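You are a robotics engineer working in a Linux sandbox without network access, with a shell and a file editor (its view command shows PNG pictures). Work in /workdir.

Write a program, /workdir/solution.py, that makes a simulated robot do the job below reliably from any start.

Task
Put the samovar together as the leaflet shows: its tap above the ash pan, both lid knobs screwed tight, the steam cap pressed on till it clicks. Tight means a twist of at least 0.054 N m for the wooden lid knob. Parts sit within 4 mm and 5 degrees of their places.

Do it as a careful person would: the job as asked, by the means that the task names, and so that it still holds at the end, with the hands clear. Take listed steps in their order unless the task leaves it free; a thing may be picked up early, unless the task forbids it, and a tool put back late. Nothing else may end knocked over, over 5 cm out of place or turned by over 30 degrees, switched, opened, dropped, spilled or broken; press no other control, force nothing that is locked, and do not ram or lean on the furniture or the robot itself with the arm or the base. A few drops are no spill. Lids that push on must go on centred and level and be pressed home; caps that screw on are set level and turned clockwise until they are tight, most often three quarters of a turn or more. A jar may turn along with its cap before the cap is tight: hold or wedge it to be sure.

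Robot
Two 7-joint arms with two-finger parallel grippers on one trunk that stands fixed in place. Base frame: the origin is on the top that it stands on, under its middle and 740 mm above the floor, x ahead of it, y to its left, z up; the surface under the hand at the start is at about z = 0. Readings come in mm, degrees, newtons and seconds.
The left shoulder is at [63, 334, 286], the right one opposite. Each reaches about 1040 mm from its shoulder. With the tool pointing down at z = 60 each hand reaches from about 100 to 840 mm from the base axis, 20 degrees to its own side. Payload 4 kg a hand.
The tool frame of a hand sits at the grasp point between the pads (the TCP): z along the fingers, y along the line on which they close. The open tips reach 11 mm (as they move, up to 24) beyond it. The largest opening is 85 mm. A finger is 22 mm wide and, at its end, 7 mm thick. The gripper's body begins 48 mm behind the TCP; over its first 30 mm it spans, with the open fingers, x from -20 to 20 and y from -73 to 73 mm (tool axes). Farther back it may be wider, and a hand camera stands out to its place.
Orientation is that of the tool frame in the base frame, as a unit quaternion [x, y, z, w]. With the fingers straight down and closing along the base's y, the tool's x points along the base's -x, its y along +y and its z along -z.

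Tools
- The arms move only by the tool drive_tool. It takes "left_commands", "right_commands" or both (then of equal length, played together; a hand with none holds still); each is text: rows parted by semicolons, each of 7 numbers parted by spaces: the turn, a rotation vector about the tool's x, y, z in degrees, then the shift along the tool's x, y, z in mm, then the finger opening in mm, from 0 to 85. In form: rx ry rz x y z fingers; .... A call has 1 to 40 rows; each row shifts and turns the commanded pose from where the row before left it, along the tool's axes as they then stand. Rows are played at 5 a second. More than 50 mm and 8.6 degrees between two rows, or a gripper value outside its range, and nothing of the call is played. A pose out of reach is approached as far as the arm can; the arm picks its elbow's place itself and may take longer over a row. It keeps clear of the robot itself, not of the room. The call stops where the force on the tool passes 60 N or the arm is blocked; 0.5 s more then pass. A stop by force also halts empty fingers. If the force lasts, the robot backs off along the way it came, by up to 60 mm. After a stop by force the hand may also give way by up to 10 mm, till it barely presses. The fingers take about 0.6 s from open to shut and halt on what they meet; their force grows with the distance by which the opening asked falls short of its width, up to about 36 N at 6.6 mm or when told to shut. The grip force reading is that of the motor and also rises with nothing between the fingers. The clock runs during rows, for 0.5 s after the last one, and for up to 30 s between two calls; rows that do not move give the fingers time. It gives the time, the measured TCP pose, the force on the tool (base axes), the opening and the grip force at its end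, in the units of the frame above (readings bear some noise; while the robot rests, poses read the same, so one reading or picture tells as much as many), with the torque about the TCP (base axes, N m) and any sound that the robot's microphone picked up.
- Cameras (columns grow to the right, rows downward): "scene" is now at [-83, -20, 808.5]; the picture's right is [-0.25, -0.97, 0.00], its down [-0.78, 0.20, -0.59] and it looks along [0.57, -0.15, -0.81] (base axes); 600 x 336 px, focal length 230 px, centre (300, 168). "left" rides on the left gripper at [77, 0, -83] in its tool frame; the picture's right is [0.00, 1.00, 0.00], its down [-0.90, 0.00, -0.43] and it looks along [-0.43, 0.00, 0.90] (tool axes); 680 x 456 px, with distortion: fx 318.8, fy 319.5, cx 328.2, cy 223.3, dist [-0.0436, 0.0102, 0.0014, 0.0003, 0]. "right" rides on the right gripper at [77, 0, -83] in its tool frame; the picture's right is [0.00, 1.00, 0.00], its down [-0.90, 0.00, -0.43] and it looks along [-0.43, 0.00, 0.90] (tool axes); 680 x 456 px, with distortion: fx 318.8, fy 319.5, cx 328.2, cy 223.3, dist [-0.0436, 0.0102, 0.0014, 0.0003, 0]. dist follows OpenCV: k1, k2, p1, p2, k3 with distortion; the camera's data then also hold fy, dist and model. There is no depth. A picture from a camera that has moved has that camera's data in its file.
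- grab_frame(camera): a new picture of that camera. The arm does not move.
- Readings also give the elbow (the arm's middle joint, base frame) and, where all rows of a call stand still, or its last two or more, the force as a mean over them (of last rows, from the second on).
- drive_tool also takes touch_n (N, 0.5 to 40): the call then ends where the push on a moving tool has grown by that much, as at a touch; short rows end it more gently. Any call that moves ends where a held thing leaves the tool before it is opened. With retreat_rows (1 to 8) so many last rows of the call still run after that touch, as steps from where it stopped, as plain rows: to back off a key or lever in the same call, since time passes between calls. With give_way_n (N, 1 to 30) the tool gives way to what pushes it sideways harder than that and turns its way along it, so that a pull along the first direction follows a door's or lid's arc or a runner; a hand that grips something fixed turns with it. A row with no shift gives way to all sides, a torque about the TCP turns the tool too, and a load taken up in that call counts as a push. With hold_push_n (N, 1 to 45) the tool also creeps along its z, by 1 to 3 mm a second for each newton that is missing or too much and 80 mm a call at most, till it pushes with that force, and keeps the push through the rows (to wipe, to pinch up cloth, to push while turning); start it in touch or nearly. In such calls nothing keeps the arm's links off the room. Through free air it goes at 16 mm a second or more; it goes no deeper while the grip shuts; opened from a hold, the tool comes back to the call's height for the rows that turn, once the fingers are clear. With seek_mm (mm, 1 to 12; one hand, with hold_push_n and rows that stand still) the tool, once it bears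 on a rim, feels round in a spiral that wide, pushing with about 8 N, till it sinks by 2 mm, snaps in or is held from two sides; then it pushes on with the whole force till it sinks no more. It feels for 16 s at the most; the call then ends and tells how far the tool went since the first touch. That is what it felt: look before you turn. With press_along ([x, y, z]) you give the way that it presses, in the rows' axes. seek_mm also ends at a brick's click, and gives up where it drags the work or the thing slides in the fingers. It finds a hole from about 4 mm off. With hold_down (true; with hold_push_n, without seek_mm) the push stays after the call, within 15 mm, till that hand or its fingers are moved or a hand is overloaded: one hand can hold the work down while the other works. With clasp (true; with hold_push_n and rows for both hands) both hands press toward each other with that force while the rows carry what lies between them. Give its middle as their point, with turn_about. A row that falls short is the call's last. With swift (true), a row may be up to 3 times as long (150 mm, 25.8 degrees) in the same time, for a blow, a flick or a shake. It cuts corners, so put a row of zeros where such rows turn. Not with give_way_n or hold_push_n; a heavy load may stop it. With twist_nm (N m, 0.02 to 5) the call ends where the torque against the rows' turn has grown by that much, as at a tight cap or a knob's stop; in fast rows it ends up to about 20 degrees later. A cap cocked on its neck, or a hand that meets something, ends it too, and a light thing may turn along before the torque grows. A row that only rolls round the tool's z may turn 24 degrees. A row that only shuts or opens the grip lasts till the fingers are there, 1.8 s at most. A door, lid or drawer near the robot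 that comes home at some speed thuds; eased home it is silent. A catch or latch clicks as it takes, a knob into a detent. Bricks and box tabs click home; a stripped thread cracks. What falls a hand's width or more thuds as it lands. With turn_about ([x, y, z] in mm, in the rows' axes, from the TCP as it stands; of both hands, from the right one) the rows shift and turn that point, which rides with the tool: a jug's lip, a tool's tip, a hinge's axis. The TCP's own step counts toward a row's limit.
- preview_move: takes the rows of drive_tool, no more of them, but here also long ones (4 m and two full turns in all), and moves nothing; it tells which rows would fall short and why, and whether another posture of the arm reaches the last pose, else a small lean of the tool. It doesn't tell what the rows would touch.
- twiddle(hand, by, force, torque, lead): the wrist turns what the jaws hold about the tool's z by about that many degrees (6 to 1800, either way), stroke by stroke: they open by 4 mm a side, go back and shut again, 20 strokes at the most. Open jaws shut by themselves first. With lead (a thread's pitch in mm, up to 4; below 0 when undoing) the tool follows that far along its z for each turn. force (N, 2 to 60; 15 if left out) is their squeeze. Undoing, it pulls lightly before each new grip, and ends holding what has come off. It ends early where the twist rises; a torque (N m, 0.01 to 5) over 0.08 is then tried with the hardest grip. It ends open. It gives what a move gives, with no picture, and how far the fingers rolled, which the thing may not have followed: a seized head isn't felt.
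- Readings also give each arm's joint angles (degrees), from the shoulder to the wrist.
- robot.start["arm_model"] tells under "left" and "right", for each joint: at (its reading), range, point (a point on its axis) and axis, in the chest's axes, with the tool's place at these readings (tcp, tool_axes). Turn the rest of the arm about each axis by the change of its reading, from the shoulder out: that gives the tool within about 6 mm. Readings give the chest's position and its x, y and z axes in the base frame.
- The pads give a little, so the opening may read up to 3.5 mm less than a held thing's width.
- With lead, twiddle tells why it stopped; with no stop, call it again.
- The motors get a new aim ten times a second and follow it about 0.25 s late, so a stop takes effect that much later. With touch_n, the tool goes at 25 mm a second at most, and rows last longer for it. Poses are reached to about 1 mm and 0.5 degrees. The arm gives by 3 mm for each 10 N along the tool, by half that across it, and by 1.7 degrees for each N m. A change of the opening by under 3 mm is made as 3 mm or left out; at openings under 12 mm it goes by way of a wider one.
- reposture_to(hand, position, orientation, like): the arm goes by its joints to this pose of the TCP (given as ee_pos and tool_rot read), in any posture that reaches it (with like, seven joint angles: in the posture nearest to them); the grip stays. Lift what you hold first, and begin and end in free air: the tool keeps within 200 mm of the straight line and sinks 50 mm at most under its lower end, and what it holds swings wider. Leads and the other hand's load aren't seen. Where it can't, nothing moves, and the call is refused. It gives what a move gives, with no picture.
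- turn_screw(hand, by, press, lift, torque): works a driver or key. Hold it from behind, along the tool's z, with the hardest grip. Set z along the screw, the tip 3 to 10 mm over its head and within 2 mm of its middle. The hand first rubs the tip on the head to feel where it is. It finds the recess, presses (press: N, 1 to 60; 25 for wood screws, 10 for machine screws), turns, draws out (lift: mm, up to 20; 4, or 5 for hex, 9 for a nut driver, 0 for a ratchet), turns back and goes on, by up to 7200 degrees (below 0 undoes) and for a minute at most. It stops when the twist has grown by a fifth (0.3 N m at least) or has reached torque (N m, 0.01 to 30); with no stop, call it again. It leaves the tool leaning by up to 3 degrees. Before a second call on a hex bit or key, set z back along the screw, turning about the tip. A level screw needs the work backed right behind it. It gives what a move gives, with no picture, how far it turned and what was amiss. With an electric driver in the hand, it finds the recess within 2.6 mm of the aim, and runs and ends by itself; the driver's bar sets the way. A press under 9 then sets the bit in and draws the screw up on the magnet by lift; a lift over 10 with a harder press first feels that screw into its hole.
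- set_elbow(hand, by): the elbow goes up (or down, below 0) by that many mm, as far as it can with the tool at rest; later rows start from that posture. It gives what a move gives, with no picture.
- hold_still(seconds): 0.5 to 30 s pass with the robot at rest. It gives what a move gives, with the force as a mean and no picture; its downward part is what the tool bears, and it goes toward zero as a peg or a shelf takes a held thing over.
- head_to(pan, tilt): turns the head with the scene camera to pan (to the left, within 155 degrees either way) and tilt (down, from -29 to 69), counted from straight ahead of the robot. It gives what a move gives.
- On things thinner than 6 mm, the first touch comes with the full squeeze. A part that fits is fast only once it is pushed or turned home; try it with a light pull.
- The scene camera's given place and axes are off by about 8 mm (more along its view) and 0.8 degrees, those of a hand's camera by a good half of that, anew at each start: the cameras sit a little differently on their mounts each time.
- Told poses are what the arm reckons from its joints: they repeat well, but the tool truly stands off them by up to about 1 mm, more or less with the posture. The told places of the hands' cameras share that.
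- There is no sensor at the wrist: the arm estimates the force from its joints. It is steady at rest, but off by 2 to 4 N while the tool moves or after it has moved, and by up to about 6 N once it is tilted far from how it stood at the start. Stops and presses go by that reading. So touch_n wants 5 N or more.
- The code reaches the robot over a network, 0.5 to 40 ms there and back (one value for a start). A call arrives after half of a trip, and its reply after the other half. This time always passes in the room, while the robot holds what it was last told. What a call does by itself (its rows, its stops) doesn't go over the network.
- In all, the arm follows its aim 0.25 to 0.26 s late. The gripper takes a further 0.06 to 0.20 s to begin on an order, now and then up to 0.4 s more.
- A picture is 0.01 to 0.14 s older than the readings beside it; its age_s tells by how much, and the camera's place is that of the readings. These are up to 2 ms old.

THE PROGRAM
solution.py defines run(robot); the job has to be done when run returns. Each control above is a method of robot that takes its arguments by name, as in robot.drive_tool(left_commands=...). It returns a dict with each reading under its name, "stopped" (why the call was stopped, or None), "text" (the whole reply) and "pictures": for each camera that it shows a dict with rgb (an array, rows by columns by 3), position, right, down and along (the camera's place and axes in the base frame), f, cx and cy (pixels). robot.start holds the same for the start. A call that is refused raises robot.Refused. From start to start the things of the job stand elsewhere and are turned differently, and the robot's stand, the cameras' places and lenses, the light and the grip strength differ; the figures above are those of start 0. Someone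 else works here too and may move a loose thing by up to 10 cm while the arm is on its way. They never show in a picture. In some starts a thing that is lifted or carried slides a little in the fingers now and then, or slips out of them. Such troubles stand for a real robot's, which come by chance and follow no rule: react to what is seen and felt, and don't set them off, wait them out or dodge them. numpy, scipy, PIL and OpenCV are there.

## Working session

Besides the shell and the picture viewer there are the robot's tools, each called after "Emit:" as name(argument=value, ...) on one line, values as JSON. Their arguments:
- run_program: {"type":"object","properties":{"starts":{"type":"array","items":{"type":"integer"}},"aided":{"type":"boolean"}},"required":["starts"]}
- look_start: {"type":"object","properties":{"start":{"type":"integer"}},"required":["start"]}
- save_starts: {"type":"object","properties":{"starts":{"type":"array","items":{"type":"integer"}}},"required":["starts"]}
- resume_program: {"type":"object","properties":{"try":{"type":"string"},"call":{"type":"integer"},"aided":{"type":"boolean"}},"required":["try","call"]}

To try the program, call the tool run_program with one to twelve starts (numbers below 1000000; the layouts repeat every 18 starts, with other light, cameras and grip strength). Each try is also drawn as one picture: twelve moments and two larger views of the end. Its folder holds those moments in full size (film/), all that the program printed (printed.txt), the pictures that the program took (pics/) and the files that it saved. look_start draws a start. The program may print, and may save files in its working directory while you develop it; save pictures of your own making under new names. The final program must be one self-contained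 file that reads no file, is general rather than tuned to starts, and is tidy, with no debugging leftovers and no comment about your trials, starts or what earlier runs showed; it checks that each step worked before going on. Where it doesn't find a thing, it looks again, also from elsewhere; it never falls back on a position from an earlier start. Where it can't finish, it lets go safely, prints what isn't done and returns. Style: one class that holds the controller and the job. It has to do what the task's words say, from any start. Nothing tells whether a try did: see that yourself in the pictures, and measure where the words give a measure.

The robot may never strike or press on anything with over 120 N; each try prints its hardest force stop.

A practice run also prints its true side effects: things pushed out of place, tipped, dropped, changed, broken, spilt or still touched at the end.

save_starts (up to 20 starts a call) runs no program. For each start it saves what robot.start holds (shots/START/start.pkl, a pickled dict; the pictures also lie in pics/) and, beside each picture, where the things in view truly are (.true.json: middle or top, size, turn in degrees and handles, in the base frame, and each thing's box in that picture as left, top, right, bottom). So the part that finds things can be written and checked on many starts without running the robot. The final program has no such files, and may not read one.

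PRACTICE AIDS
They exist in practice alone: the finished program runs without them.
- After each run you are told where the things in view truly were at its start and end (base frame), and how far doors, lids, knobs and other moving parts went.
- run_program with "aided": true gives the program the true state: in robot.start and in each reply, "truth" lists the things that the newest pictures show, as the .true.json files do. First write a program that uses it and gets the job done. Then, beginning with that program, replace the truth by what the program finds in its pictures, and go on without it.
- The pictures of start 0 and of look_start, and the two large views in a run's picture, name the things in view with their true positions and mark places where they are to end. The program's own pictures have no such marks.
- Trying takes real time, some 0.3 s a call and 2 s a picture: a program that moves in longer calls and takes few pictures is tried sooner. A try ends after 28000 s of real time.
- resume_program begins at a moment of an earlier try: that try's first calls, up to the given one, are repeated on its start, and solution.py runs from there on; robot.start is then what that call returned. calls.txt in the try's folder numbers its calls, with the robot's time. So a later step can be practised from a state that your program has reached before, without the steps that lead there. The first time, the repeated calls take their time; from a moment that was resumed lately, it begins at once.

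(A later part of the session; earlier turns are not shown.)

```bash
cd /workdir && cat ln.sh && for s in 152 153 142; do echo == $s; grep -h TRIAL runs/025_start$s/lines.txt | cut -c1-170; done
```

```text
#!/bin/bash
# ln.sh RUN [regex]
grep -E "${2:-.}" runs/$1/lines.txt | sed 's/stopped in row/row/; s/(right hand).*//; s/(left hand).*//; s/  */ /g; s/\[ /[/g; s/ \]/]/g; s/-0\. /0 /g; s/\. / /g; s/\.\]/]/g' | cut -c1-${3:-170}
== 152
76 TRIAL touch -3.5 rel -3 z135 t0 F [ 0.2 -0.1 -2.3] jolts - ok dF [0. 0. 0.] B [ 530. -189.  135.   96.    0.] live True
88 TRIAL press 7.5 rel 7 z135 t1 F [-1.8  0.8  6.9] jolts - ok dF [0. 0. 0.] B [ 528. -184.  135.  106.    0.] live True
99 TRIAL drop 3.5 rel 4 z139 t0 F [ 1.1 -1.4 -5. ] jolts - ok dF [0. 0. 0.] B [ 529. -186.  135.  103.    0.] live True
111 TRIAL press 0 rel 0 z135 t1 F [-0.3  2.8 10.4] jolts - ok dF [0. 0. 0.] B [ 530. -187.  135.   99.    0.] live True
123 TRIAL settle 0 rel 0 z135 t0 F [0.  0.1 5.2] jolts - ok dF [0. 0. 0.] B [ 528. -189.  135.   99.    0.] live True
134 TRIAL touch 0 rel 0 z135 t1 F [-2.1  0.4  3.9] jolts - ok dF [0. 0. 0.] B [ 529. -189.  135.   99.    0.] live True
145 TRIAL drop 7.5 rel 8 z137 t0 F [ 2.3  1.6 -4.5] jolts - ok dF [0. 0. 0.] B [ 528. -185.  135.  107.    0.] live True
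157 TRIAL settle -7.5 rel -8 z135 t0 F [-0.5  1.3  1.6] jolts - ok dF [0. 0. 0.] B [ 530. -191.  135.   91.    0.] live True
169 TRIAL settle 3.5 rel 3 z135 t1 F [-0.9 -0.9  4.5] jolts - ok dF [0. 0. 0.] B [ 529. -186.  135.  102.    0.] live True
181 TRIAL press 3.5 rel 3 z135 t1 F [-2.6 -3.2  6.5] jolts S ok dF [0. 0. 0.] B [ 529. -185.  135.  102.    0.] live True
192 TRIAL touch 7.5 rel 7 z148 t4 F [ 0.3  0.2 -3.5] jolts SU ok dF [ 0. -1.  0.] B [ 521. -191.  135.   93.    0.] live True
203 TRIAL drop 0 rel 0 z138 t2 F [-1.  -0.2 -5.6] jolts - ok dF [0. 0. 0.] B [ 516. -193.  135.   93.    0.] live True
214 TRIAL drop 3.5 rel 3 z135 t1 F [-2.2  0.5 -4.3] jolts - ok dF [0. 0. 0.] B [ 517. -192.  135.   95.    0.] live True
225 TRIAL drop 0 rel 0 z136 t0 F [ 0.4  0.5 -3.3] jolts - ok dF [0. 0. 0.] B [ 517. -194.  135.   92.    0.] live True
237 TRIAL press -7.5 rel -8 z135 t1 F [-1.2  1.7  7.4] jolts - ok dF [0. 0. 0.] B [ 517. -198.  135.   84.    0.] live True
248 TRIAL touch 0 rel 1 z135 t0 F [-1.1  1.  -3.4] jolts - ok dF [0. 0. 0.] B [ 517. -194.  135.   92.    0.] live True
259 TRIAL touch 3.5 rel 3 z135 t0 F [ 0.3 -0.3  2.4] jolts - ok dF [0. 0. 0.] B [ 517. -192.  135.   95.    0.] live True
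271 TRIAL settle -3.5 rel -3 z135 t0 F [-0.5  0.2  3.5] jolts U ok dF [0. 0. 0.] B [ 517. -195.  135.   89.    0.] live True
283 TRIAL settle -7.5 rel -2 z139 t1 F [-1.8  1.2 -4.6] jolts - ok dF [0. 0. 0.] B [ 514. -184.  135.   95.    0.] live True
294 TRIAL drop 7.5 rel 7 z138 t0 F [-0.1 -0.9 -4.4] jolts - ok dF [0. 0. 0.] B [ 514. -181.  135.  103.    0.] live True
306 TRIAL press 0 rel 0 z135 t1 F [-2.3  0.8  9.2] jolts - ok dF [0. 0. 0.] B [ 516. -184.  135.   96.    0.] live True
318 TRIAL settle 0 rel -2 z136 t2 F [-1.   0.  -5.1] jolts D ok dF [0. 0. 0.] B [ 509. -185.  135.   96.    0.] live True
330 TRIAL press -3.5 rel -4 z135 t1 F [-3.9 -0.9  7.7] jolts S ok dF [0. 0. 0.] B [ 509. -186.  135.   93.    0.] live True
341 TRIAL touch 7.5 rel 8 z135 t0 F [ 0.1 -0.5 -3.8] jolts - ok dF [0. 0. 0.] B [ 505. -181.  135.  114.    0.] live True
353 TRIAL press 0 rel 0 z135 t0 F [-0.7  1.   5.6] jolts - ok dF [0. 0. 0.] B [ 507. -185.  135.  106.    0.] live True
364 TRIAL touch 0 rel 0 z135 t0 F [-1.1  0.3  2.5] jolts - ok dF [0. 0. 0.] B [ 506. -187.  135.  106.    0.] live True
376 TRIAL settle -7.5 rel -7 z135 t0 F [1.5 1.8 4.9] jolts - ok dF [0. 0. 0.] B [ 508. -189.  135.   99.    0.] live True
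387 TRIAL touch 3.5 rel 4 z135 t0 F [-1.8  0.8  2.7] jolts S ok dF [0. 0. 0.] B [ 507. -183.  135.  110.    0.] live True
398 TRIAL drop 3.5 rel 4 z137 t2 F [ 0.7  0.5 -4.6] jolts - ok dF [0. 0. 0.] B [ 509. -184.  135.  110.    0.] live True
409 TRIAL drop 0 rel -1 z135 t0 F [ 0.  -0.5 -3.6] jolts - ok dF [0. 0. 0.] B [ 511. -187.  135.  105.    0.] live True
421 TRIAL press -3.5 rel -4 z135 t1 F [-0.8 -0.5  8.1] jolts S ok dF [0. 0. 0.] B [ 511. -188.  135.  102.    0.] live True
433 TRIAL press 7.5 rel 7 z135 t1 F [ 3.2 -0.3  5.7] jolts - ok dF [0. 0. 0.] B [ 517. -190.  135.  116.    0.] live True
445 TRIAL settle 0 rel 0 z135 t0 F [1.4 1.8 5.2] jolts S ok dF [0. 0. 0.] B [ 519. -193.  135.  108.    0.] live True
456 TRIAL touch 7.5 rel 8 z137 t2 F [ 0.1  0.2 -6.2] jolts - ok dF [0. 0. 0.] B [ 509. -194.  135.  113.    0.] live True
467 TRIAL drop -7.5 rel -8 z135 t0 F [-1.6 -1.5 -4.6] jolts - ok dF [0. 0. 0.] B [ 512. -202.  135.   97.    0.] live True
479 TRIAL settle 3.5 rel 3 z135 t0 F [-0.2 -0.2 -0.7] jolts S ok dF [0. 0. 0.] B [ 511. -196.  135.  108.    0.] live True
490 TRIAL drop -3.5 rel -4 z138 t0 F [ 0.8  0.4 -2.2] jolts - ok dF [0. 0. 0.] B [ 515. -199.  135.  100.    0.] live True
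501 TRIAL drop 7.5 rel 7 z135 t0 F [-0.2 -0.5 -1.7] jolts - ok dF [0. 0. 0.] B [ 513. -194.  135.  111.    0.] live True
513 TRIAL settle 0 rel 0 z135 t0 F [0.2 2.4 4.9] jolts - ok dF [0. 0. 0.] B [ 515. -197.  135.  104.    0.] live True
524 TRIAL drop 0 rel 0 z135 t0 F [-0.6 -1.5 -5.1] jolts - ok dF [0. 0. 0.] B [ 515. -197.  135.  104.    0.] live True
536 TRIAL settle -3.5 rel -4 z135 t1 F [-1.2 -1.7  3.2] jolts - ok dF [0. 0. 0.] B [ 515. -199.  135.  100.    0.] live True
548 TRIAL settle 7.5 rel 7 z135 t0 F [0.4 1.  2.5] jolts - ok dF [0. 0. 0.] B [ 513. -193.  135.  111.    0.] live True
559 TRIAL touch -3.5 rel -4 z135 t0 F [-2.7 -0.2 -0.3] jolts - ok dF [0. 0. 0.] B [ 515. -198.  135.  100.    0.] live True
571 TRIAL press 3.5 rel 4 z135 t1 F [-3.   1.  12.5] jolts - ok dF [0. 0. 0.] B [ 514. -195.  135.  108.    0.] live True
583 TRIAL press -7.5 rel -7 z135 t0 F [-1.8  1.5 10. ] jolts - ok dF [0. 0. 0.] B [ 515. -201.  135.   96.    0.] live True
595 TRIAL press 0 rel 0 z135 t0 F [-1.6  1.5  9.1] jolts - ok dF [0. 0. 0.] B [ 514. -198.  135.  104.    0.] live True
606 TRIAL touch 0 rel 1 z135 t0 F [0.9 1.3 0.2] jolts - ok dF [0. 0. 0.] B [ 515. -198.  135.  105.    0.] live True
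617 TRIAL touch 7.5 rel 8 z135 t1 F [ 0.5 -2.1  0.7] jolts - ok dF [0. 0. 0.] B [ 514. -193.  135.  111.    0.] live True
628 TRIAL drop 0 rel 1 z135 t1 F [-1.4 -1.8 -3.9] jolts - ok dF [0. 0. 0.] B [ 515. -196.  135.  105.    0.] live True
640 TRIAL press -7.5 rel -7 z135 t2 F [-5.4 -2.9 14.5] jolts - ok dF [0. 0. 0.] B [ 516. -200.  135.   97.    0.] live True
== 153
74 TRIAL touch 3.5 rel 4 z135 t0 F [-1.1  1.1 -5.4] jolts OU  dF [ 19.  -8. -14.] B [ 502. -200.  136.   55.    2.] live True
86 TRIAL press -7.5 rel -8 z135 t0 F [-5.  -0.9  3.8] jolts - ok dF [0. 0. 0.] B [ 496. -202.  135.   48.    0.] live True
98 TRIAL settle 3.5 rel 0 z140 t3 F [ 4.3  0.6 -4.7] jolts D ok dF [0. 0. 0.] B [ 503. -198.  135.   54.    0.] live True
110 TRIAL settle 0 rel -2 z135 t0 F [ 0.8  2.1 -1.4] jolts - ok dF [0. 0. 0.] B [ 503. -197.  135.   53.    0.] live True
122 TRIAL press 0 rel 13 z136 t5 F [-11.3  -0.2   8.8] jolts D ok dF [0. 0. 0.] B [ 491. -182.  135.   65.    0.] live True
134 TRIAL settle 7.5 rel 6 z135 t0 F [-1.1  0.7  5.6] jolts - ok dF [0. 0. 0.] B [ 491. -185.  135.   58.    0.] live True
146 TRIAL press -3.5 rel -3 z135 t0 F [-4.2  0.1  6. ] jolts S ok dF [0. 0. 0.] B [ 488. -187.  135.   49.    0.] live True
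157 TRIAL drop 7.5 rel 8 z135 t1 F [-1.4  1.3 -3.4] jolts - ok dF [0. 0. 0.] B [ 503. -190.  135.   55.    0.] live True
168 TRIAL drop -3.5 rel -4 z135 t1 F [ 1. -1. -3.] jolts S ok dF [0. 0. 0.] B [ 498. -194.  135.   44.    0.] live True
179 TRIAL drop 0 rel 0 z136 t2 F [-0.5  1.4 -3.6] jolts - ok dF [0. 0. 0.] B [ 509. -199.  135.   46.    0.] live True
190 TRIAL touch 0 rel 0 z135 t0 F [0.  1.3 0.2] jolts - ok dF [0. 0. 0.] B [ 508. -200.  135.   46.    0.] live True
201 TRIAL touch -7.5 rel -8 z135 t0 F [-1.1 -1.1  0.9] jolts - ok dF [0. 0. 0.] B [ 506. -202.  135.   38.    0.] live True
213 TRIAL settle 3.5 rel 3 z135 t1 F [-2.4  2.1 -0.8] jolts - ok dF [0. 0. 0.] B [ 510. -198.  135.   49.    0.] live True
225 TRIAL press 7.5 rel 7 z135 t1 F [-2.6  1.2  9.8] jolts - ok dF [0. 0. 0.] B [ 511. -197.  135.   53.    0.] live True
236 TRIAL drop 3.5 rel 3 z135 t1 F [-0.1  0.7 -6.2] jolts S ok dF [0. 0. 0.] B [ 510. -199.  135.   49.    0.] live True
247 TRIAL drop 0 rel 0 z138 t2 F [-0.1  0.6 -4.1] jolts - ok dF [0. 0. 0.] B [ 509. -196.  135.   47.    0.] live True
258 TRIAL touch 0 rel 7 z138 t3 F [ 0.1  0.9 -1.3] jolts D ok dF [0. 0. 0.] B [ 516. -198.  135.   52.    0.] live True
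269 TRIAL press 0 rel -5 z144 t4 F [-3.3 -0.1  2.4] jolts D  dF [0. 0. 0.] B [ 514. -205.  138.   39.   10.] live True
281 TRIAL press 3.5 rel 0 z146 t6 F [-2.  -0.3 -5.1] jolts - ok dF [0. 0. 0.] B [ 521. -189.  135.   45.    0.] live True
292 TRIAL touch -7.5 rel -7 z135 t0 F [ 0.4 -1.5 -0.6] jolts - ok dF [0. 0. 0.] B [ 515. -193.  135.   37.    0.] live True
304 TRIAL settle 7.5 rel 8 z135 t0 F [-4.6  2.6  6.8] jolts - ok dF [0. 0. 0.] B [ 520. -189.  135.   52.    0.] live True
315 TRIAL settle 0 rel 1 z135 t0 F [0.9 0.9 4.7] jolts O  dF [0. 0. 1.] B [ 514. -203.  137.   40.    8.] live False
326 TRIAL drop -7.5 rel -7 z135 t1 F [-0.3 -0.6 -4.7] jolts - ok dF [0. 0. 0.] B [ 515. -193.  135.   38.    0.] live True
336 TRIAL touch -3.5 rel 9 z148 t1 F [-6.   0.4 -0.1] jolts DO  dF [0. 0. 0.] B [ 513. -183.  147.   48.   10.] live True
348 TRIAL press 7.5 rel 7 z135 t0 F [-5.   1.7  2.7] jolts - ok dF [0. 0. 0.] B [ 535. -205.  135.   50.    0.] live True
359 TRIAL touch -7.5 rel -8 z135 t0 F [-0.5  0.5  1. ] jolts - ok dF [0. 0. 0.] B [ 530. -209.  135.   35.    0.] live True
371 TRIAL settle -7.5 rel -8 z135 t0 F [-2.   0.   5.1] jolts - ok dF [0. 0. 0.] B [ 529. -209.  135.   35.    0.] live True
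383 TRIAL press 3.5 rel 3 z135 t0 F [-3.4  0.4 11.5] jolts OS ok dF [-1.  6. -1.] B [ 530. -202.  135.   42.    0.] live True
395 TRIAL settle 0 rel 0 z135 t0 F [-2.5  1.6  0.6] jolts U ok dF [0. 0. 0.] B [ 543. -195.  135.   45.    0.] live True
406 TRIAL touch 0 rel -3 z139 t1 F [-3.1 -0.1 -4.5] jolts S ok dF [0. 0. 0.] B [ 547. -195.  135.   44.    0.] live True
418 TRIAL settle 3.5 rel 4 z135 t1 F [-0.7  0.2  1.5] jolts U ok dF [0. 0. 0.] B [ 557. -199.  135.   46.    0.] live True
429 TRIAL drop -3.5 rel -9 z150 t2 F [ 0.   1.  -5.6] jolts - ok dF [ 0.  0. -1.] B [ 556. -199.  135.   29.    0.] live True
439 TRIAL touch 3.5 rel -4 z146 t3 F [-1.9  2.5 -0.3] jolts DU  dF [0. 0. 0.] B [ 558. -203.  138.   30.   11.] live True
450 TRIAL press 0 rel 2 z147 t7 F [-5.2  1.5  5.2] jolts -  dF [0. 0. 0.] B [ 565. -166.  144.   47.   11.] live False
461 TRIAL drop -7.5 rel -9 z140 t2 F [ 1.2  1.2 -4.6] jolts - ok dF [0. 0. 0.] B [ 561. -189.  135.   29.    0.] live True
472 TRIAL drop 0 rel 0 z135 t1 F [-1.1  1.  -6. ] jolts - ok dF [0. 0. 0.] B [ 564. -188.  135.   38.    0.] live True
483 TRIAL drop -7.5 rel -7 z135 t1 F [ 0.4  2.1 -4. ] jolts - ok dF [0. 0. 0.] B [ 561. -189.  135.   31.    0.] live True
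495 TRIAL settle 0 rel 0 z135 t0 F [-3.   1.7  7.7] jolts - ok dF [0. 0. 0.] B [ 565. -189.  135.   38.    0.] live True
506 TRIAL touch 0 rel 0 z142 t2 F [-0.4  0.7 -5.1] jolts S ok dF [0. 0. 0.] B [ 564. -188.  135.   38.    0.] live True
517 TRIAL drop 3.5 rel 4 z149 t7 F [-0.4  2.6 -5.5] jolts - ok dF [0. 0. 0.] B [ 576. -172.  135.   53.    0.] live True
528 TRIAL touch 3.5 rel 4 z135 t0 F [-0.5  1.   3.7] jolts SU ok dF [0. 0. 0.] B [ 573. -174.  135.   46.    0.] live True
539 TRIAL drop 0 rel 0 z147 t4 F [ 0.   0.9 -5.6] jolts - ok dF [0. 0. 0.] B [ 573. -167.  135.   39.    0.] live True
550 TRIAL press 0 rel 26 z147 t2 F [-3.5  3.4  4.1] jolts D  dF [0. 0. 0.] B [ 574. -153.  146.   48.   14.] live True
562 TRIAL press -7.5 rel -9 z135 t0 F [-5.3 -0.9 10.1] jolts - ok dF [0. 0. 0.] B [ 572. -182.  135.   11.    0.] live True
574 TRIAL press 3.5 rel -2 z136 t5 F [-0.6  1.  -4.5] jolts DU ok dF [0. 0. 0.] B [ 579. -174.  135.   21.    0.] live True
586 TRIAL settle -3.5 rel -1 z142 t1 F [-0.3  2.8 -4.2] jolts - ok dF [0. 0. 0.] B [ 584. -178.  135.   23.    0.] live True
597 TRIAL touch 7.5 rel 7 z135 t1 F [-0.2  1.6 -4.6] jolts - ok dF [0. 0. 0.] B [ 586. -177.  135.   31.    0.] live True
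609 TRIAL settle -7.5 rel -7 z135 t1 F [-2.9  1.2 -0.3] jolts - ok dF [0. 0. 0.] B [ 580. -179.  135.   17.    0.] live True
== 142
75 TRIAL drop -7.5 rel -7 z137 t1 F [-1.6  0.9 -5.2] jolts - ok dF [0. 0. 0.] B [ 541. -170.  135.  102.    0.] live True
87 TRIAL settle 7.5 rel 7 z135 t0 F [-2.7 -0.7  2.8] jolts - ok dF [0. 0. 0.] B [ 539. -163.  135.  116.    0.] live True
99 TRIAL settle 0 rel 0 z135 t0 F [-3.4  0.9  3.3] jolts - ok dF [0. 0. 0.] B [ 541. -166.  135.  109.    0.] live True
111 TRIAL settle -3.5 rel -3 z135 t0 F [-2.2 -0.3  3.7] jolts - ok dF [0. 0. 0.] B [ 541. -168.  135.  105.    0.] live True
123 TRIAL press 0 rel 0 z135 t1 F [-2.2  1.3  8.4] jolts - ok dF [0. 0. 0.] B [ 540. -165.  135.  109.    0.] live True
135 TRIAL press -3.5 rel -3 z135 t0 F [-1.3  3.   5.4] jolts - ok dF [0. 0. 0.] B [ 540. -169.  135.  106.    0.] live True
146 TRIAL drop 0 rel 0 z135 t1 F [ 0.5  1.9 -5. ] jolts S ok dF [0. 0. 0.] B [ 539. -166.  135.  109.    0.] live True
157 TRIAL drop -3.5 rel -2 z138 t2 F [-0.7  0.6 -4.6] jolts S ok dF [0. 0. 0.] B [ 528. -176.  135.  103.    0.] live True
168 TRIAL touch -7.5 rel -7 z148 t5 F [-1.3  1.6 -3.2] jolts - ok dF [0. 0. 0.] B [ 520. -178.  135.   90.    0.] live True
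180 TRIAL press 7.5 rel 7 z135 t0 F [-2.   2.3  5.3] jolts - ok dF [0. 0. 0.] B [ 519. -171.  135.  104.    0.] live True
191 TRIAL touch 0 rel 0 z135 t0 F [-1.2  2.9  1.1] jolts - ok dF [0. 0. 0.] B [ 521. -175.  135.   97.    0.] live True
202 TRIAL touch -3.5 rel -3 z135 t1 F [-4.1  0.1  0.7] jolts - ok dF [0. 0. 0.] B [ 521. -176.  135.   93.    0.] live True
213 TRIAL drop 0 rel 0 z138 t0 F [-0.7  1.5 -4.3] jolts - ok dF [0. 0. 0.] B [ 521. -174.  135.   97.    0.] live True
225 TRIAL settle -3.5 rel -3 z135 t1 F [-3.2  0.8  3.3] jolts - ok dF [0. 0. 0.] B [ 521. -176.  135.   94.    0.] live True
236 TRIAL drop 7.5 rel 7 z139 t0 F [-1.1  2.2 -3.7] jolts - ok dF [0. 0. 0.] B [ 520. -171.  135.  104.    0.] live True
247 TRIAL touch 0 rel 1 z135 t0 F [-2.1  2.6  2.1] jolts - ok dF [0. 0. 0.] B [ 521. -174.  135.   98.    0.] live True
258 TRIAL drop -3.5 rel -4 z136 t1 F [-2.7  0.3 -4.7] jolts - ok dF [0. 0. 0.] B [ 521. -176.  135.   93.    0.] live True
270 TRIAL press -3.5 rel -3 z135 t2 F [-2.8  0.8  9.8] jolts S ok dF [0. 0. 0.] B [ 521. -175.  135.   94.    0.] live True
282 TRIAL settle 7.5 rel 7 z135 t1 F [-0.6  1.7 -0.5] jolts - ok dF [0. 0. 0.] B [ 514. -170.  135.  112.    0.] live True
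294 TRIAL press 0 rel 0 z135 t0 F [-2.8  4.1  9.5] jolts - ok dF [0. 0. 0.] B [ 516. -174.  135.  105.    0.] live True
306 TRIAL press -7.5 rel -8 z135 t0 F [-1.9  2.7  5.6] jolts - ok dF [0. 0. 0.] B [ 516. -178.  135.   97.    0.] live True
317 TRIAL touch 7.5 rel 8 z135 t0 F [ 0.2  2.  -3.9] jolts - ok dF [0. 0. 0.] B [ 515. -170.  135.  113.    0.] live True
329 TRIAL settle 0 rel 0 z135 t1 F [-2.4 -0.1  3.8] jolts - ok dF [0. 0. 0.] B [ 516. -173.  135.  105.    0.] live True
340 TRIAL touch -3.5 rel -3 z135 t1 F [-1.7  0.2  1.5] jolts - ok dF [0. 0. 0.] B [ 516. -174.  135.  102.    0.] live True
352 TRIAL press -3.5 rel -3 z135 t1 F [-3.7  0.7  8.8] jolts S ok dF [0. 0. 0.] B [ 516. -175.  135.  102.    0.] live True
364 TRIAL press -7.5 rel -7 z135 t1 F [-1.4 -0.2  4.6] jolts - ok dF [0. 0. 0.] B [ 513. -183.  135.  105.    0.] live True
376 TRIAL settle 7.5 rel 7 z135 t0 F [-0.2  2.1 -0.8] jolts - ok dF [0. 0. 0.] B [ 510. -177.  135.  119.    0.] live True
388 TRIAL press 0 rel 0 z135 t0 F [-1.6  2.3  9.8] jolts - ok dF [0. 0. 0.] B [ 512. -179.  135.  112.    0.] live True
398 TRIAL touch -3.5 rel -6 z147 t1 F [-1.   0.9  8.1] jolts DO  dF [0. 0. 0.] B [ 507. -187.  147.  111.    6.] live True
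410 TRIAL settle 0 rel 0 z135 t1 F [-0.1  2.4 -2.7] jolts - ok dF [0. 0. 0.] B [ 522. -178.  135.  117.    0.] live True
421 TRIAL drop 0 rel 0 z136 t0 F [-1.6  1.2 -4.2] jolts - ok dF [0. 0. 0.] B [ 524. -177.  135.  117.    0.] live True
433 TRIAL settle 3.5 rel 3 z135 t0 F [-1.8  1.2  4.6] jolts S ok dF [0. 0. 0.] B [ 523. -176.  135.  120.    0.] live True
444 TRIAL drop 7.5 rel 8 z147 t2 F [ 0.6  1.  -2.2] jolts - ok dF [0. 0. 0.] B [ 538. -171.  135.  124.    0.] live True
455 TRIAL touch 0 rel 0 z135 t0 F [-0.1  4.   1.9] jolts - ok dF [0. 0. 0.] B [ 538. -172.  135.  123.    0.] live True
466 TRIAL drop 3.5 rel 3 z139 t0 F [-0.4  2.6 -4.9] jolts - ok dF [0. 0. 0.] B [ 536. -170.  135.  126.    0.] live True
477 TRIAL touch 7.5 rel 7 z135 t1 F [-1.   2.3  3.2] jolts - ok dF [0. 0. 0.] B [ 535. -168.  135.  130.    0.] live True
489 TRIAL press 0 rel 0 z135 t1 F [-1.6  1.2  4.6] jolts S ok dF [0. 0. 0.] B [ 538. -170.  135.  123.    0.] live True
500 TRIAL drop -7.5 rel -7 z137 t2 F [-1.5  0.9 -4.6] jolts - ok dF [0. 0. 0.] B [ 546. -178.  135.  113.    0.] live True
511 TRIAL drop 0 rel 0 z136 t0 F [-0.3  0.8 -4.9] jolts - ok dF [0. 0. 0.] B [ 545. -174.  135.  120.    0.] live True
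522 TRIAL touch 7.5 rel 7 z135 t0 F [-2.   1.1  0.3] jolts - ok dF [0. 0. 0.] B [ 543. -172.  135.  127.    0.] live True
533 TRIAL drop -3.5 rel -3 z135 t0 F [-2.2  0.6 -4.1] jolts S ok dF [0. 0. 0.] B [ 546. -176.  135.  117.    0.] live True
544 TRIAL touch 0 rel 1 z135 t3 F [-0.2  1.3 -3.9] jolts - ok dF [0. 0. 0.] B [ 543. -169.  135.  122.    0.] live True
556 TRIAL settle 0 rel 0 z135 t2 F [-2.4  0.9  4.4] jolts - ok dF [0. 0. 0.] B [ 543. -170.  135.  121.    0.] live True
567 TRIAL touch 3.5 rel 3 z135 t1 F [-1.6  2.6  5.2] jolts U ok dF [0. 0. 0.] B [ 543. -168.  135.  124.    0.] live True
579 TRIAL settle -3.5 rel -2 z135 t0 F [-1.1  2.2 -1.5] jolts - ok dF [0. 0. 0.] B [ 549. -179.  135.  141.    0.] live True
591 TRIAL press 3.5 rel 3 z135 t1 F [-1.8  1.5  8.7] jolts - ok dF [0. 0. 0.] B [ 547. -175.  135.  145.    0.] live True
603 TRIAL settle -7.5 rel -8 z135 t0 F [-0.4  3.3  0.1] jolts - ok dF [0. 0. 0.] B [ 551. -180.  135.  135.    0.] live True
615 TRIAL press 7.5 rel 7 z135 t0 F [-2.1  0.6  5.7] jolts - ok dF [0. 0. 0.] B [ 545. -174.  135.  150.    0.] live True
626 TRIAL touch -7.5 rel -8 z135 t0 F [-0.1  1.4 -0.9] jolts - ok dF [0. 0. 0.] B [ 551. -179.  135.  135.    0.] live True
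638 TRIAL press 7.5 rel 8 z135 t1 F [-1.6  2.2  4.4] jolts - ok dF [0. 0. 0.] B [ 545. -174.  135.  151.    0.] live True
650 TRIAL settle 3.5 rel 5 z144 t3 F [-0.5  1.2  4. ] jolts DS ok dF [0. 0. 0.] B [ 556. -185.  135.  145.    0.] live True
661 TRIAL drop 7.5 rel 7 z135 t1 F [-0.8  0.  -4.7] jolts - ok dF [0. 0. 0.] B [ 565. -189.  135.  150.    0.] live True
```

```bash
cd /workdir && cat > ag.py <<'E'
import re,glob,collections
C=collections.defaultdict(lambda: collections.Counter())
for f in glob.glob('runs/025_start*/lines.txt'):
    prev='-'
    for l in open(f):
        if 'TRIAL' not in l: continue
        m=re.match(r'\d+ TRIAL (\w+) (\S+) rel (\S+) z(\d+) t(\d+) F \[(.*?)\] jolts (\S+) (ok)?',l)
        if not m: print(f,l[:200]); continue
        mode,yaw,rel,z,t,F,j,ok=m.groups()
        clean = prev=='-'
        prev=j if ok else 'X'
        for key in ((mode,clean),(abs(float(yaw)),clean), (f[10:17],clean)):
            c=C[key]; c['n']+=1; c['D']+='D' in j; c['O']+='O' in j; c['S']+='S' in j; c['U']+='U' in j; c['bad']+=not ok; c['high']+=int(z)>140
for k in sorted(C,key=str): print(k,dict(C[k]))
E
python ag.py; for s in 167 156 139; do echo == $s; grep -h TRIAL runs/025_start$s/lines.txt | grep -v 'jolts - ok' | cut -c1-170; done
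```

```text
runs/025_start167/lines.txt 392 TRIAL touch 7.5 THROWN (array([430.,  67.,  75.]), array([460.,  67., 153.,  84.,  10.])) (array([430.,  67.,  75.]), array([496., 104., 120.,  91.,  29.]))

runs/025_start156/lines.txt 624 TRIAL drop -3.5 LOST (array([ 512., -217.,  111.]), array([ 538., -208.,  141.,  108.,    1.])) (array([ 518., -213.,  117.]), array([ 542., -192.,  137.,  128.,    3.])) (array([ 517., -213.,  11
('drop', False) {'n': 24, 'D': 0, 'O': 1, 'S': 1, 'U': 0, 'bad': 2, 'high': 8}
('drop', True) {'n': 43, 'D': 0, 'O': 0, 'S': 5, 'U': 1, 'bad': 0, 'high': 0}
('press', False) {'n': 15, 'D': 1, 'O': 0, 'S': 2, 'U': 1, 'bad': 3, 'high': 4}
('press', True) {'n': 52, 'D': 6, 'O': 2, 'S': 11, 'U': 3, 'bad': 2, 'high': 2}
('settle', False) {'n': 13, 'D': 0, 'O': 1, 'S': 0, 'U': 3, 'bad': 1, 'high': 2}
('settle', True) {'n': 54, 'D': 7, 'O': 1, 'S': 6, 'U': 1, 'bad': 1, 'high': 2}
('tart139', False) {'n': 11, 'D': 0, 'O': 0, 'S': 1, 'U': 0, 'bad': 0, 'high': 0}
('tart139', True) {'n': 39, 'D': 3, 'O': 0, 'S': 6, 'U': 2, 'bad': 0, 'high': 0}
('tart142', False) {'n': 10, 'D': 0, 'O': 0, 'S': 1, 'U': 0, 'bad': 0, 'high': 2}
('tart142', True) {'n': 42, 'D': 2, 'O': 1, 'S': 7, 'U': 1, 'bad': 1, 'high': 2}
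('tart152', False) {'n': 9, 'D': 0, 'O': 0, 'S': 2, 'U': 1, 'bad': 0, 'high': 1}
('tart152', True) {'n': 41, 'D': 1, 'O': 0, 'S': 5, 'U': 1, 'bad': 0, 'high': 0}
('tart153', False) {'n': 20, 'D': 1, 'O': 0, 'S': 1, 'U': 2, 'bad': 2, 'high': 7}
('tart153', True) {'n': 28, 'D': 7, 'O': 4, 'S': 6, 'U': 4, 'bad': 5, 'high': 4}
('tart156', False) {'n': 7, 'D': 0, 'O': 2, 'S': 0, 'U': 0, 'bad': 2, 'high': 3}
('tart156', True) {'n': 35, 'D': 4, 'O': 1, 'S': 0, 'U': 2, 'bad': 1, 'high': 3}
('tart167', False) {'n': 5, 'D': 0, 'O': 0, 'S': 0, 'U': 2, 'bad': 2, 'high': 3}
('tart167', True) {'n': 17, 'D': 1, 'O': 1, 'S': 2, 'U': 0, 'bad': 0, 'high': 0}
('touch', False) {'n': 10, 'D': 0, 'O': 0, 'S': 2, 'U': 1, 'bad': 0, 'high': 2}
('touch', True) {'n': 53, 'D': 5, 'O': 4, 'S': 4, 'U': 5, 'bad': 4, 'high': 5}
(0.0, False) {'n': 17, 'D': 1, 'O': 0, 'S': 2, 'U': 1, 'bad': 3, 'high': 4}
(0.0, True) {'n': 69, 'D': 7, 'O': 1, 'S': 4, 'U': 2, 'bad': 2, 'high': 3}
(3.5, False) {'n': 16, 'D': 0, 'O': 1, 'S': 2, 'U': 3, 'bad': 2, 'high': 6}
(3.5, True) {'n': 72, 'D': 11, 'O': 6, 'S': 22, 'U': 8, 'bad': 5, 'high': 6}
(7.5, False) {'n': 29, 'D': 0, 'O': 1, 'S': 1, 'U': 1, 'bad': 1, 'high': 6}
(7.5, True) {'n': 61, 'D': 0, 'O': 0, 'S': 0, 'U': 0, 'bad': 0, 'high': 0}
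== 167
158 TRIAL press 0 rel -8 z140 t6 F [-0.2 -2.7 -2.1] jolts D ok dF [0. 0. 0.] B [398.  59. 135.  55.   0.] live True
237 TRIAL press 3.5 rel 4 z135 t2 F [-0.7  2.  10.1] jolts S ok dF [0. 0. 0.] B [400.  66. 135.  66.   0.] live True
249 TRIAL settle 3.5 rel 4 z135 t1 F [0.9 0.9 0.6] jolts U ok dF [0. 0. 0.] B [397.  57. 135.  61.   0.] live True
365 TRIAL touch -3.5 rel -4 z135 t0 F [-0.2  0.1  0.7] jolts OS ok dF [ -2. -12.  15.] B [426.  49. 135.  54.   0.] live True
376 TRIAL press -3.5 rel -4 z153 t8 F [2.5 1.3 5.7] jolts U  dF [0. 0. 0.] B [462.  51. 142.  73.   5.] live False
386 TRIAL drop 0 rel -1 z150 t7 F [0.6 2.1 1.6] jolts -  dF [0. 0. 0.] B [460.  70. 146.  75.   1.] live True
392 TRIAL touch 7.5 THROWN (array([430.,  67.,  75.]), array([460.,  67., 153.,  84.,  10.])) (array([430.,  67.,  75.]), array([496., 104., 120.,  91.,  29.]))
== 156
260 TRIAL press -3.5 rel -4 z135 t1 F [-4.7 -1.8 11.3] jolts U ok dF [0. 0. 0.] B [ 521. -172.  135.   76.    0.] live True
315 TRIAL touch 0 rel -1 z135 t1 F [-0.7 -0.1  3.9] jolts U ok dF [0. 0. 0.] B [ 522. -177.  135.   86.    0.] live True
386 TRIAL settle 0 rel -4 z142 t2 F [-0.1 -0.5 -4.1] jolts D ok dF [0. 0. 0.] B [ 516. -184.  135.   85.    0.] live True
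457 TRIAL press -3.5 rel -1 z136 t2 F [ 1.  -2.8  2.8] jolts DO ok dF [  9. -16.  10.] B [ 525. -207.  135.   85.    1.] live True
570 TRIAL touch -3.5 rel -11 z142 t7 F [ 0.2 -0.1 -2.7] jolts D ok dF [0. 0. 0.] B [ 532. -212.  135.   97.    0.] live True
593 TRIAL press -3.5 rel -8 z142 t3 F [2.3 4.4 5.4] jolts D  dF [ 2. -1.  0.] B [ 539. -205.  138.  104.    3.] live True
603 TRIAL drop -7.5 rel -7 z142 t1 F [ 0.3  1.9 -3.3] jolts O  dF [0. 0. 0.] B [ 539. -205.  138.  104.    3.] live True
614 TRIAL settle -3.5 rel -4 z149 t1 F [0.  2.4 2.7] jolts O  dF [0. 0. 0.] B [ 538. -202.  138.  108.    3.] live True
624 TRIAL drop -3.5 LOST (array([ 512., -217.,  111.]), array([ 538., -208.,  141.,  108.,    1.])) (array([ 518., -213.,  117.]), array([ 542., -192.,  137.,  128.,    3
== 139
170 TRIAL press -3.5 rel -3 z135 t1 F [-4.2 -1.9  7.4] jolts S ok dF [0. 0. 0.] B [ 501. -188.  135.   98.    0.] live True
194 TRIAL settle 3.5 rel 2 z138 t1 F [-2.4 -2.5 -5.4] jolts DS ok dF [0. 0. 0.] B [ 492. -190.  135.  100.    0.] live True
318 TRIAL drop -3.5 rel -3 z135 t0 F [-2.3 -3.  -6.5] jolts S ok dF [0. 0. 0.] B [ 497. -197.  135.  103.    0.] live True
330 TRIAL press 0 rel 0 z136 t4 F [-1.6  1.1  4.5] jolts S ok dF [0. 0. 0.] B [ 491. -184.  135.  108.    0.] live True
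353 TRIAL press -3.5 rel -3 z135 t1 F [-3.  -1.9  5.9] jolts U ok dF [0. 0. 0.] B [ 494. -191.  135.  102.    0.] live True
400 TRIAL settle -3.5 rel -3 z135 t1 F [-1.2 -2.   4.6] jolts S ok dF [0. 0. 0.] B [ 495. -195.  135.  102.    0.] live True
424 TRIAL press -3.5 rel -3 z135 t1 F [-2.8 -3.3  8.6] jolts S ok dF [0. 0. 0.] B [ 487. -197.  135.   98.    0.] live True
457 TRIAL drop 0 rel 0 z135 t1 F [-1.2 -1.7 -6.2] jolts U ok dF [0. 0. 0.] B [ 491. -201.  135.  106.    0.] live True
594 TRIAL press -3.5 rel -3 z135 t2 F [-3.2 -1.7  7.9] jolts S ok dF [0. 0. 0.] B [ 495. -208.  135.  101.    0.] live True
629 TRIAL settle -3.5 rel 0 z138 t5 F [ 2.6  0.9 -7.5] jolts D ok dF [0. 0. 0.] B [ 496. -202.  135.  106.    0.] live True
676 TRIAL settle 0 rel 15 z135 t1 F [-3.7  0.7 -3.3] jolts D ok dF [0. 0. 0.] B [ 492. -200.  135.  111.    0.] live True
```

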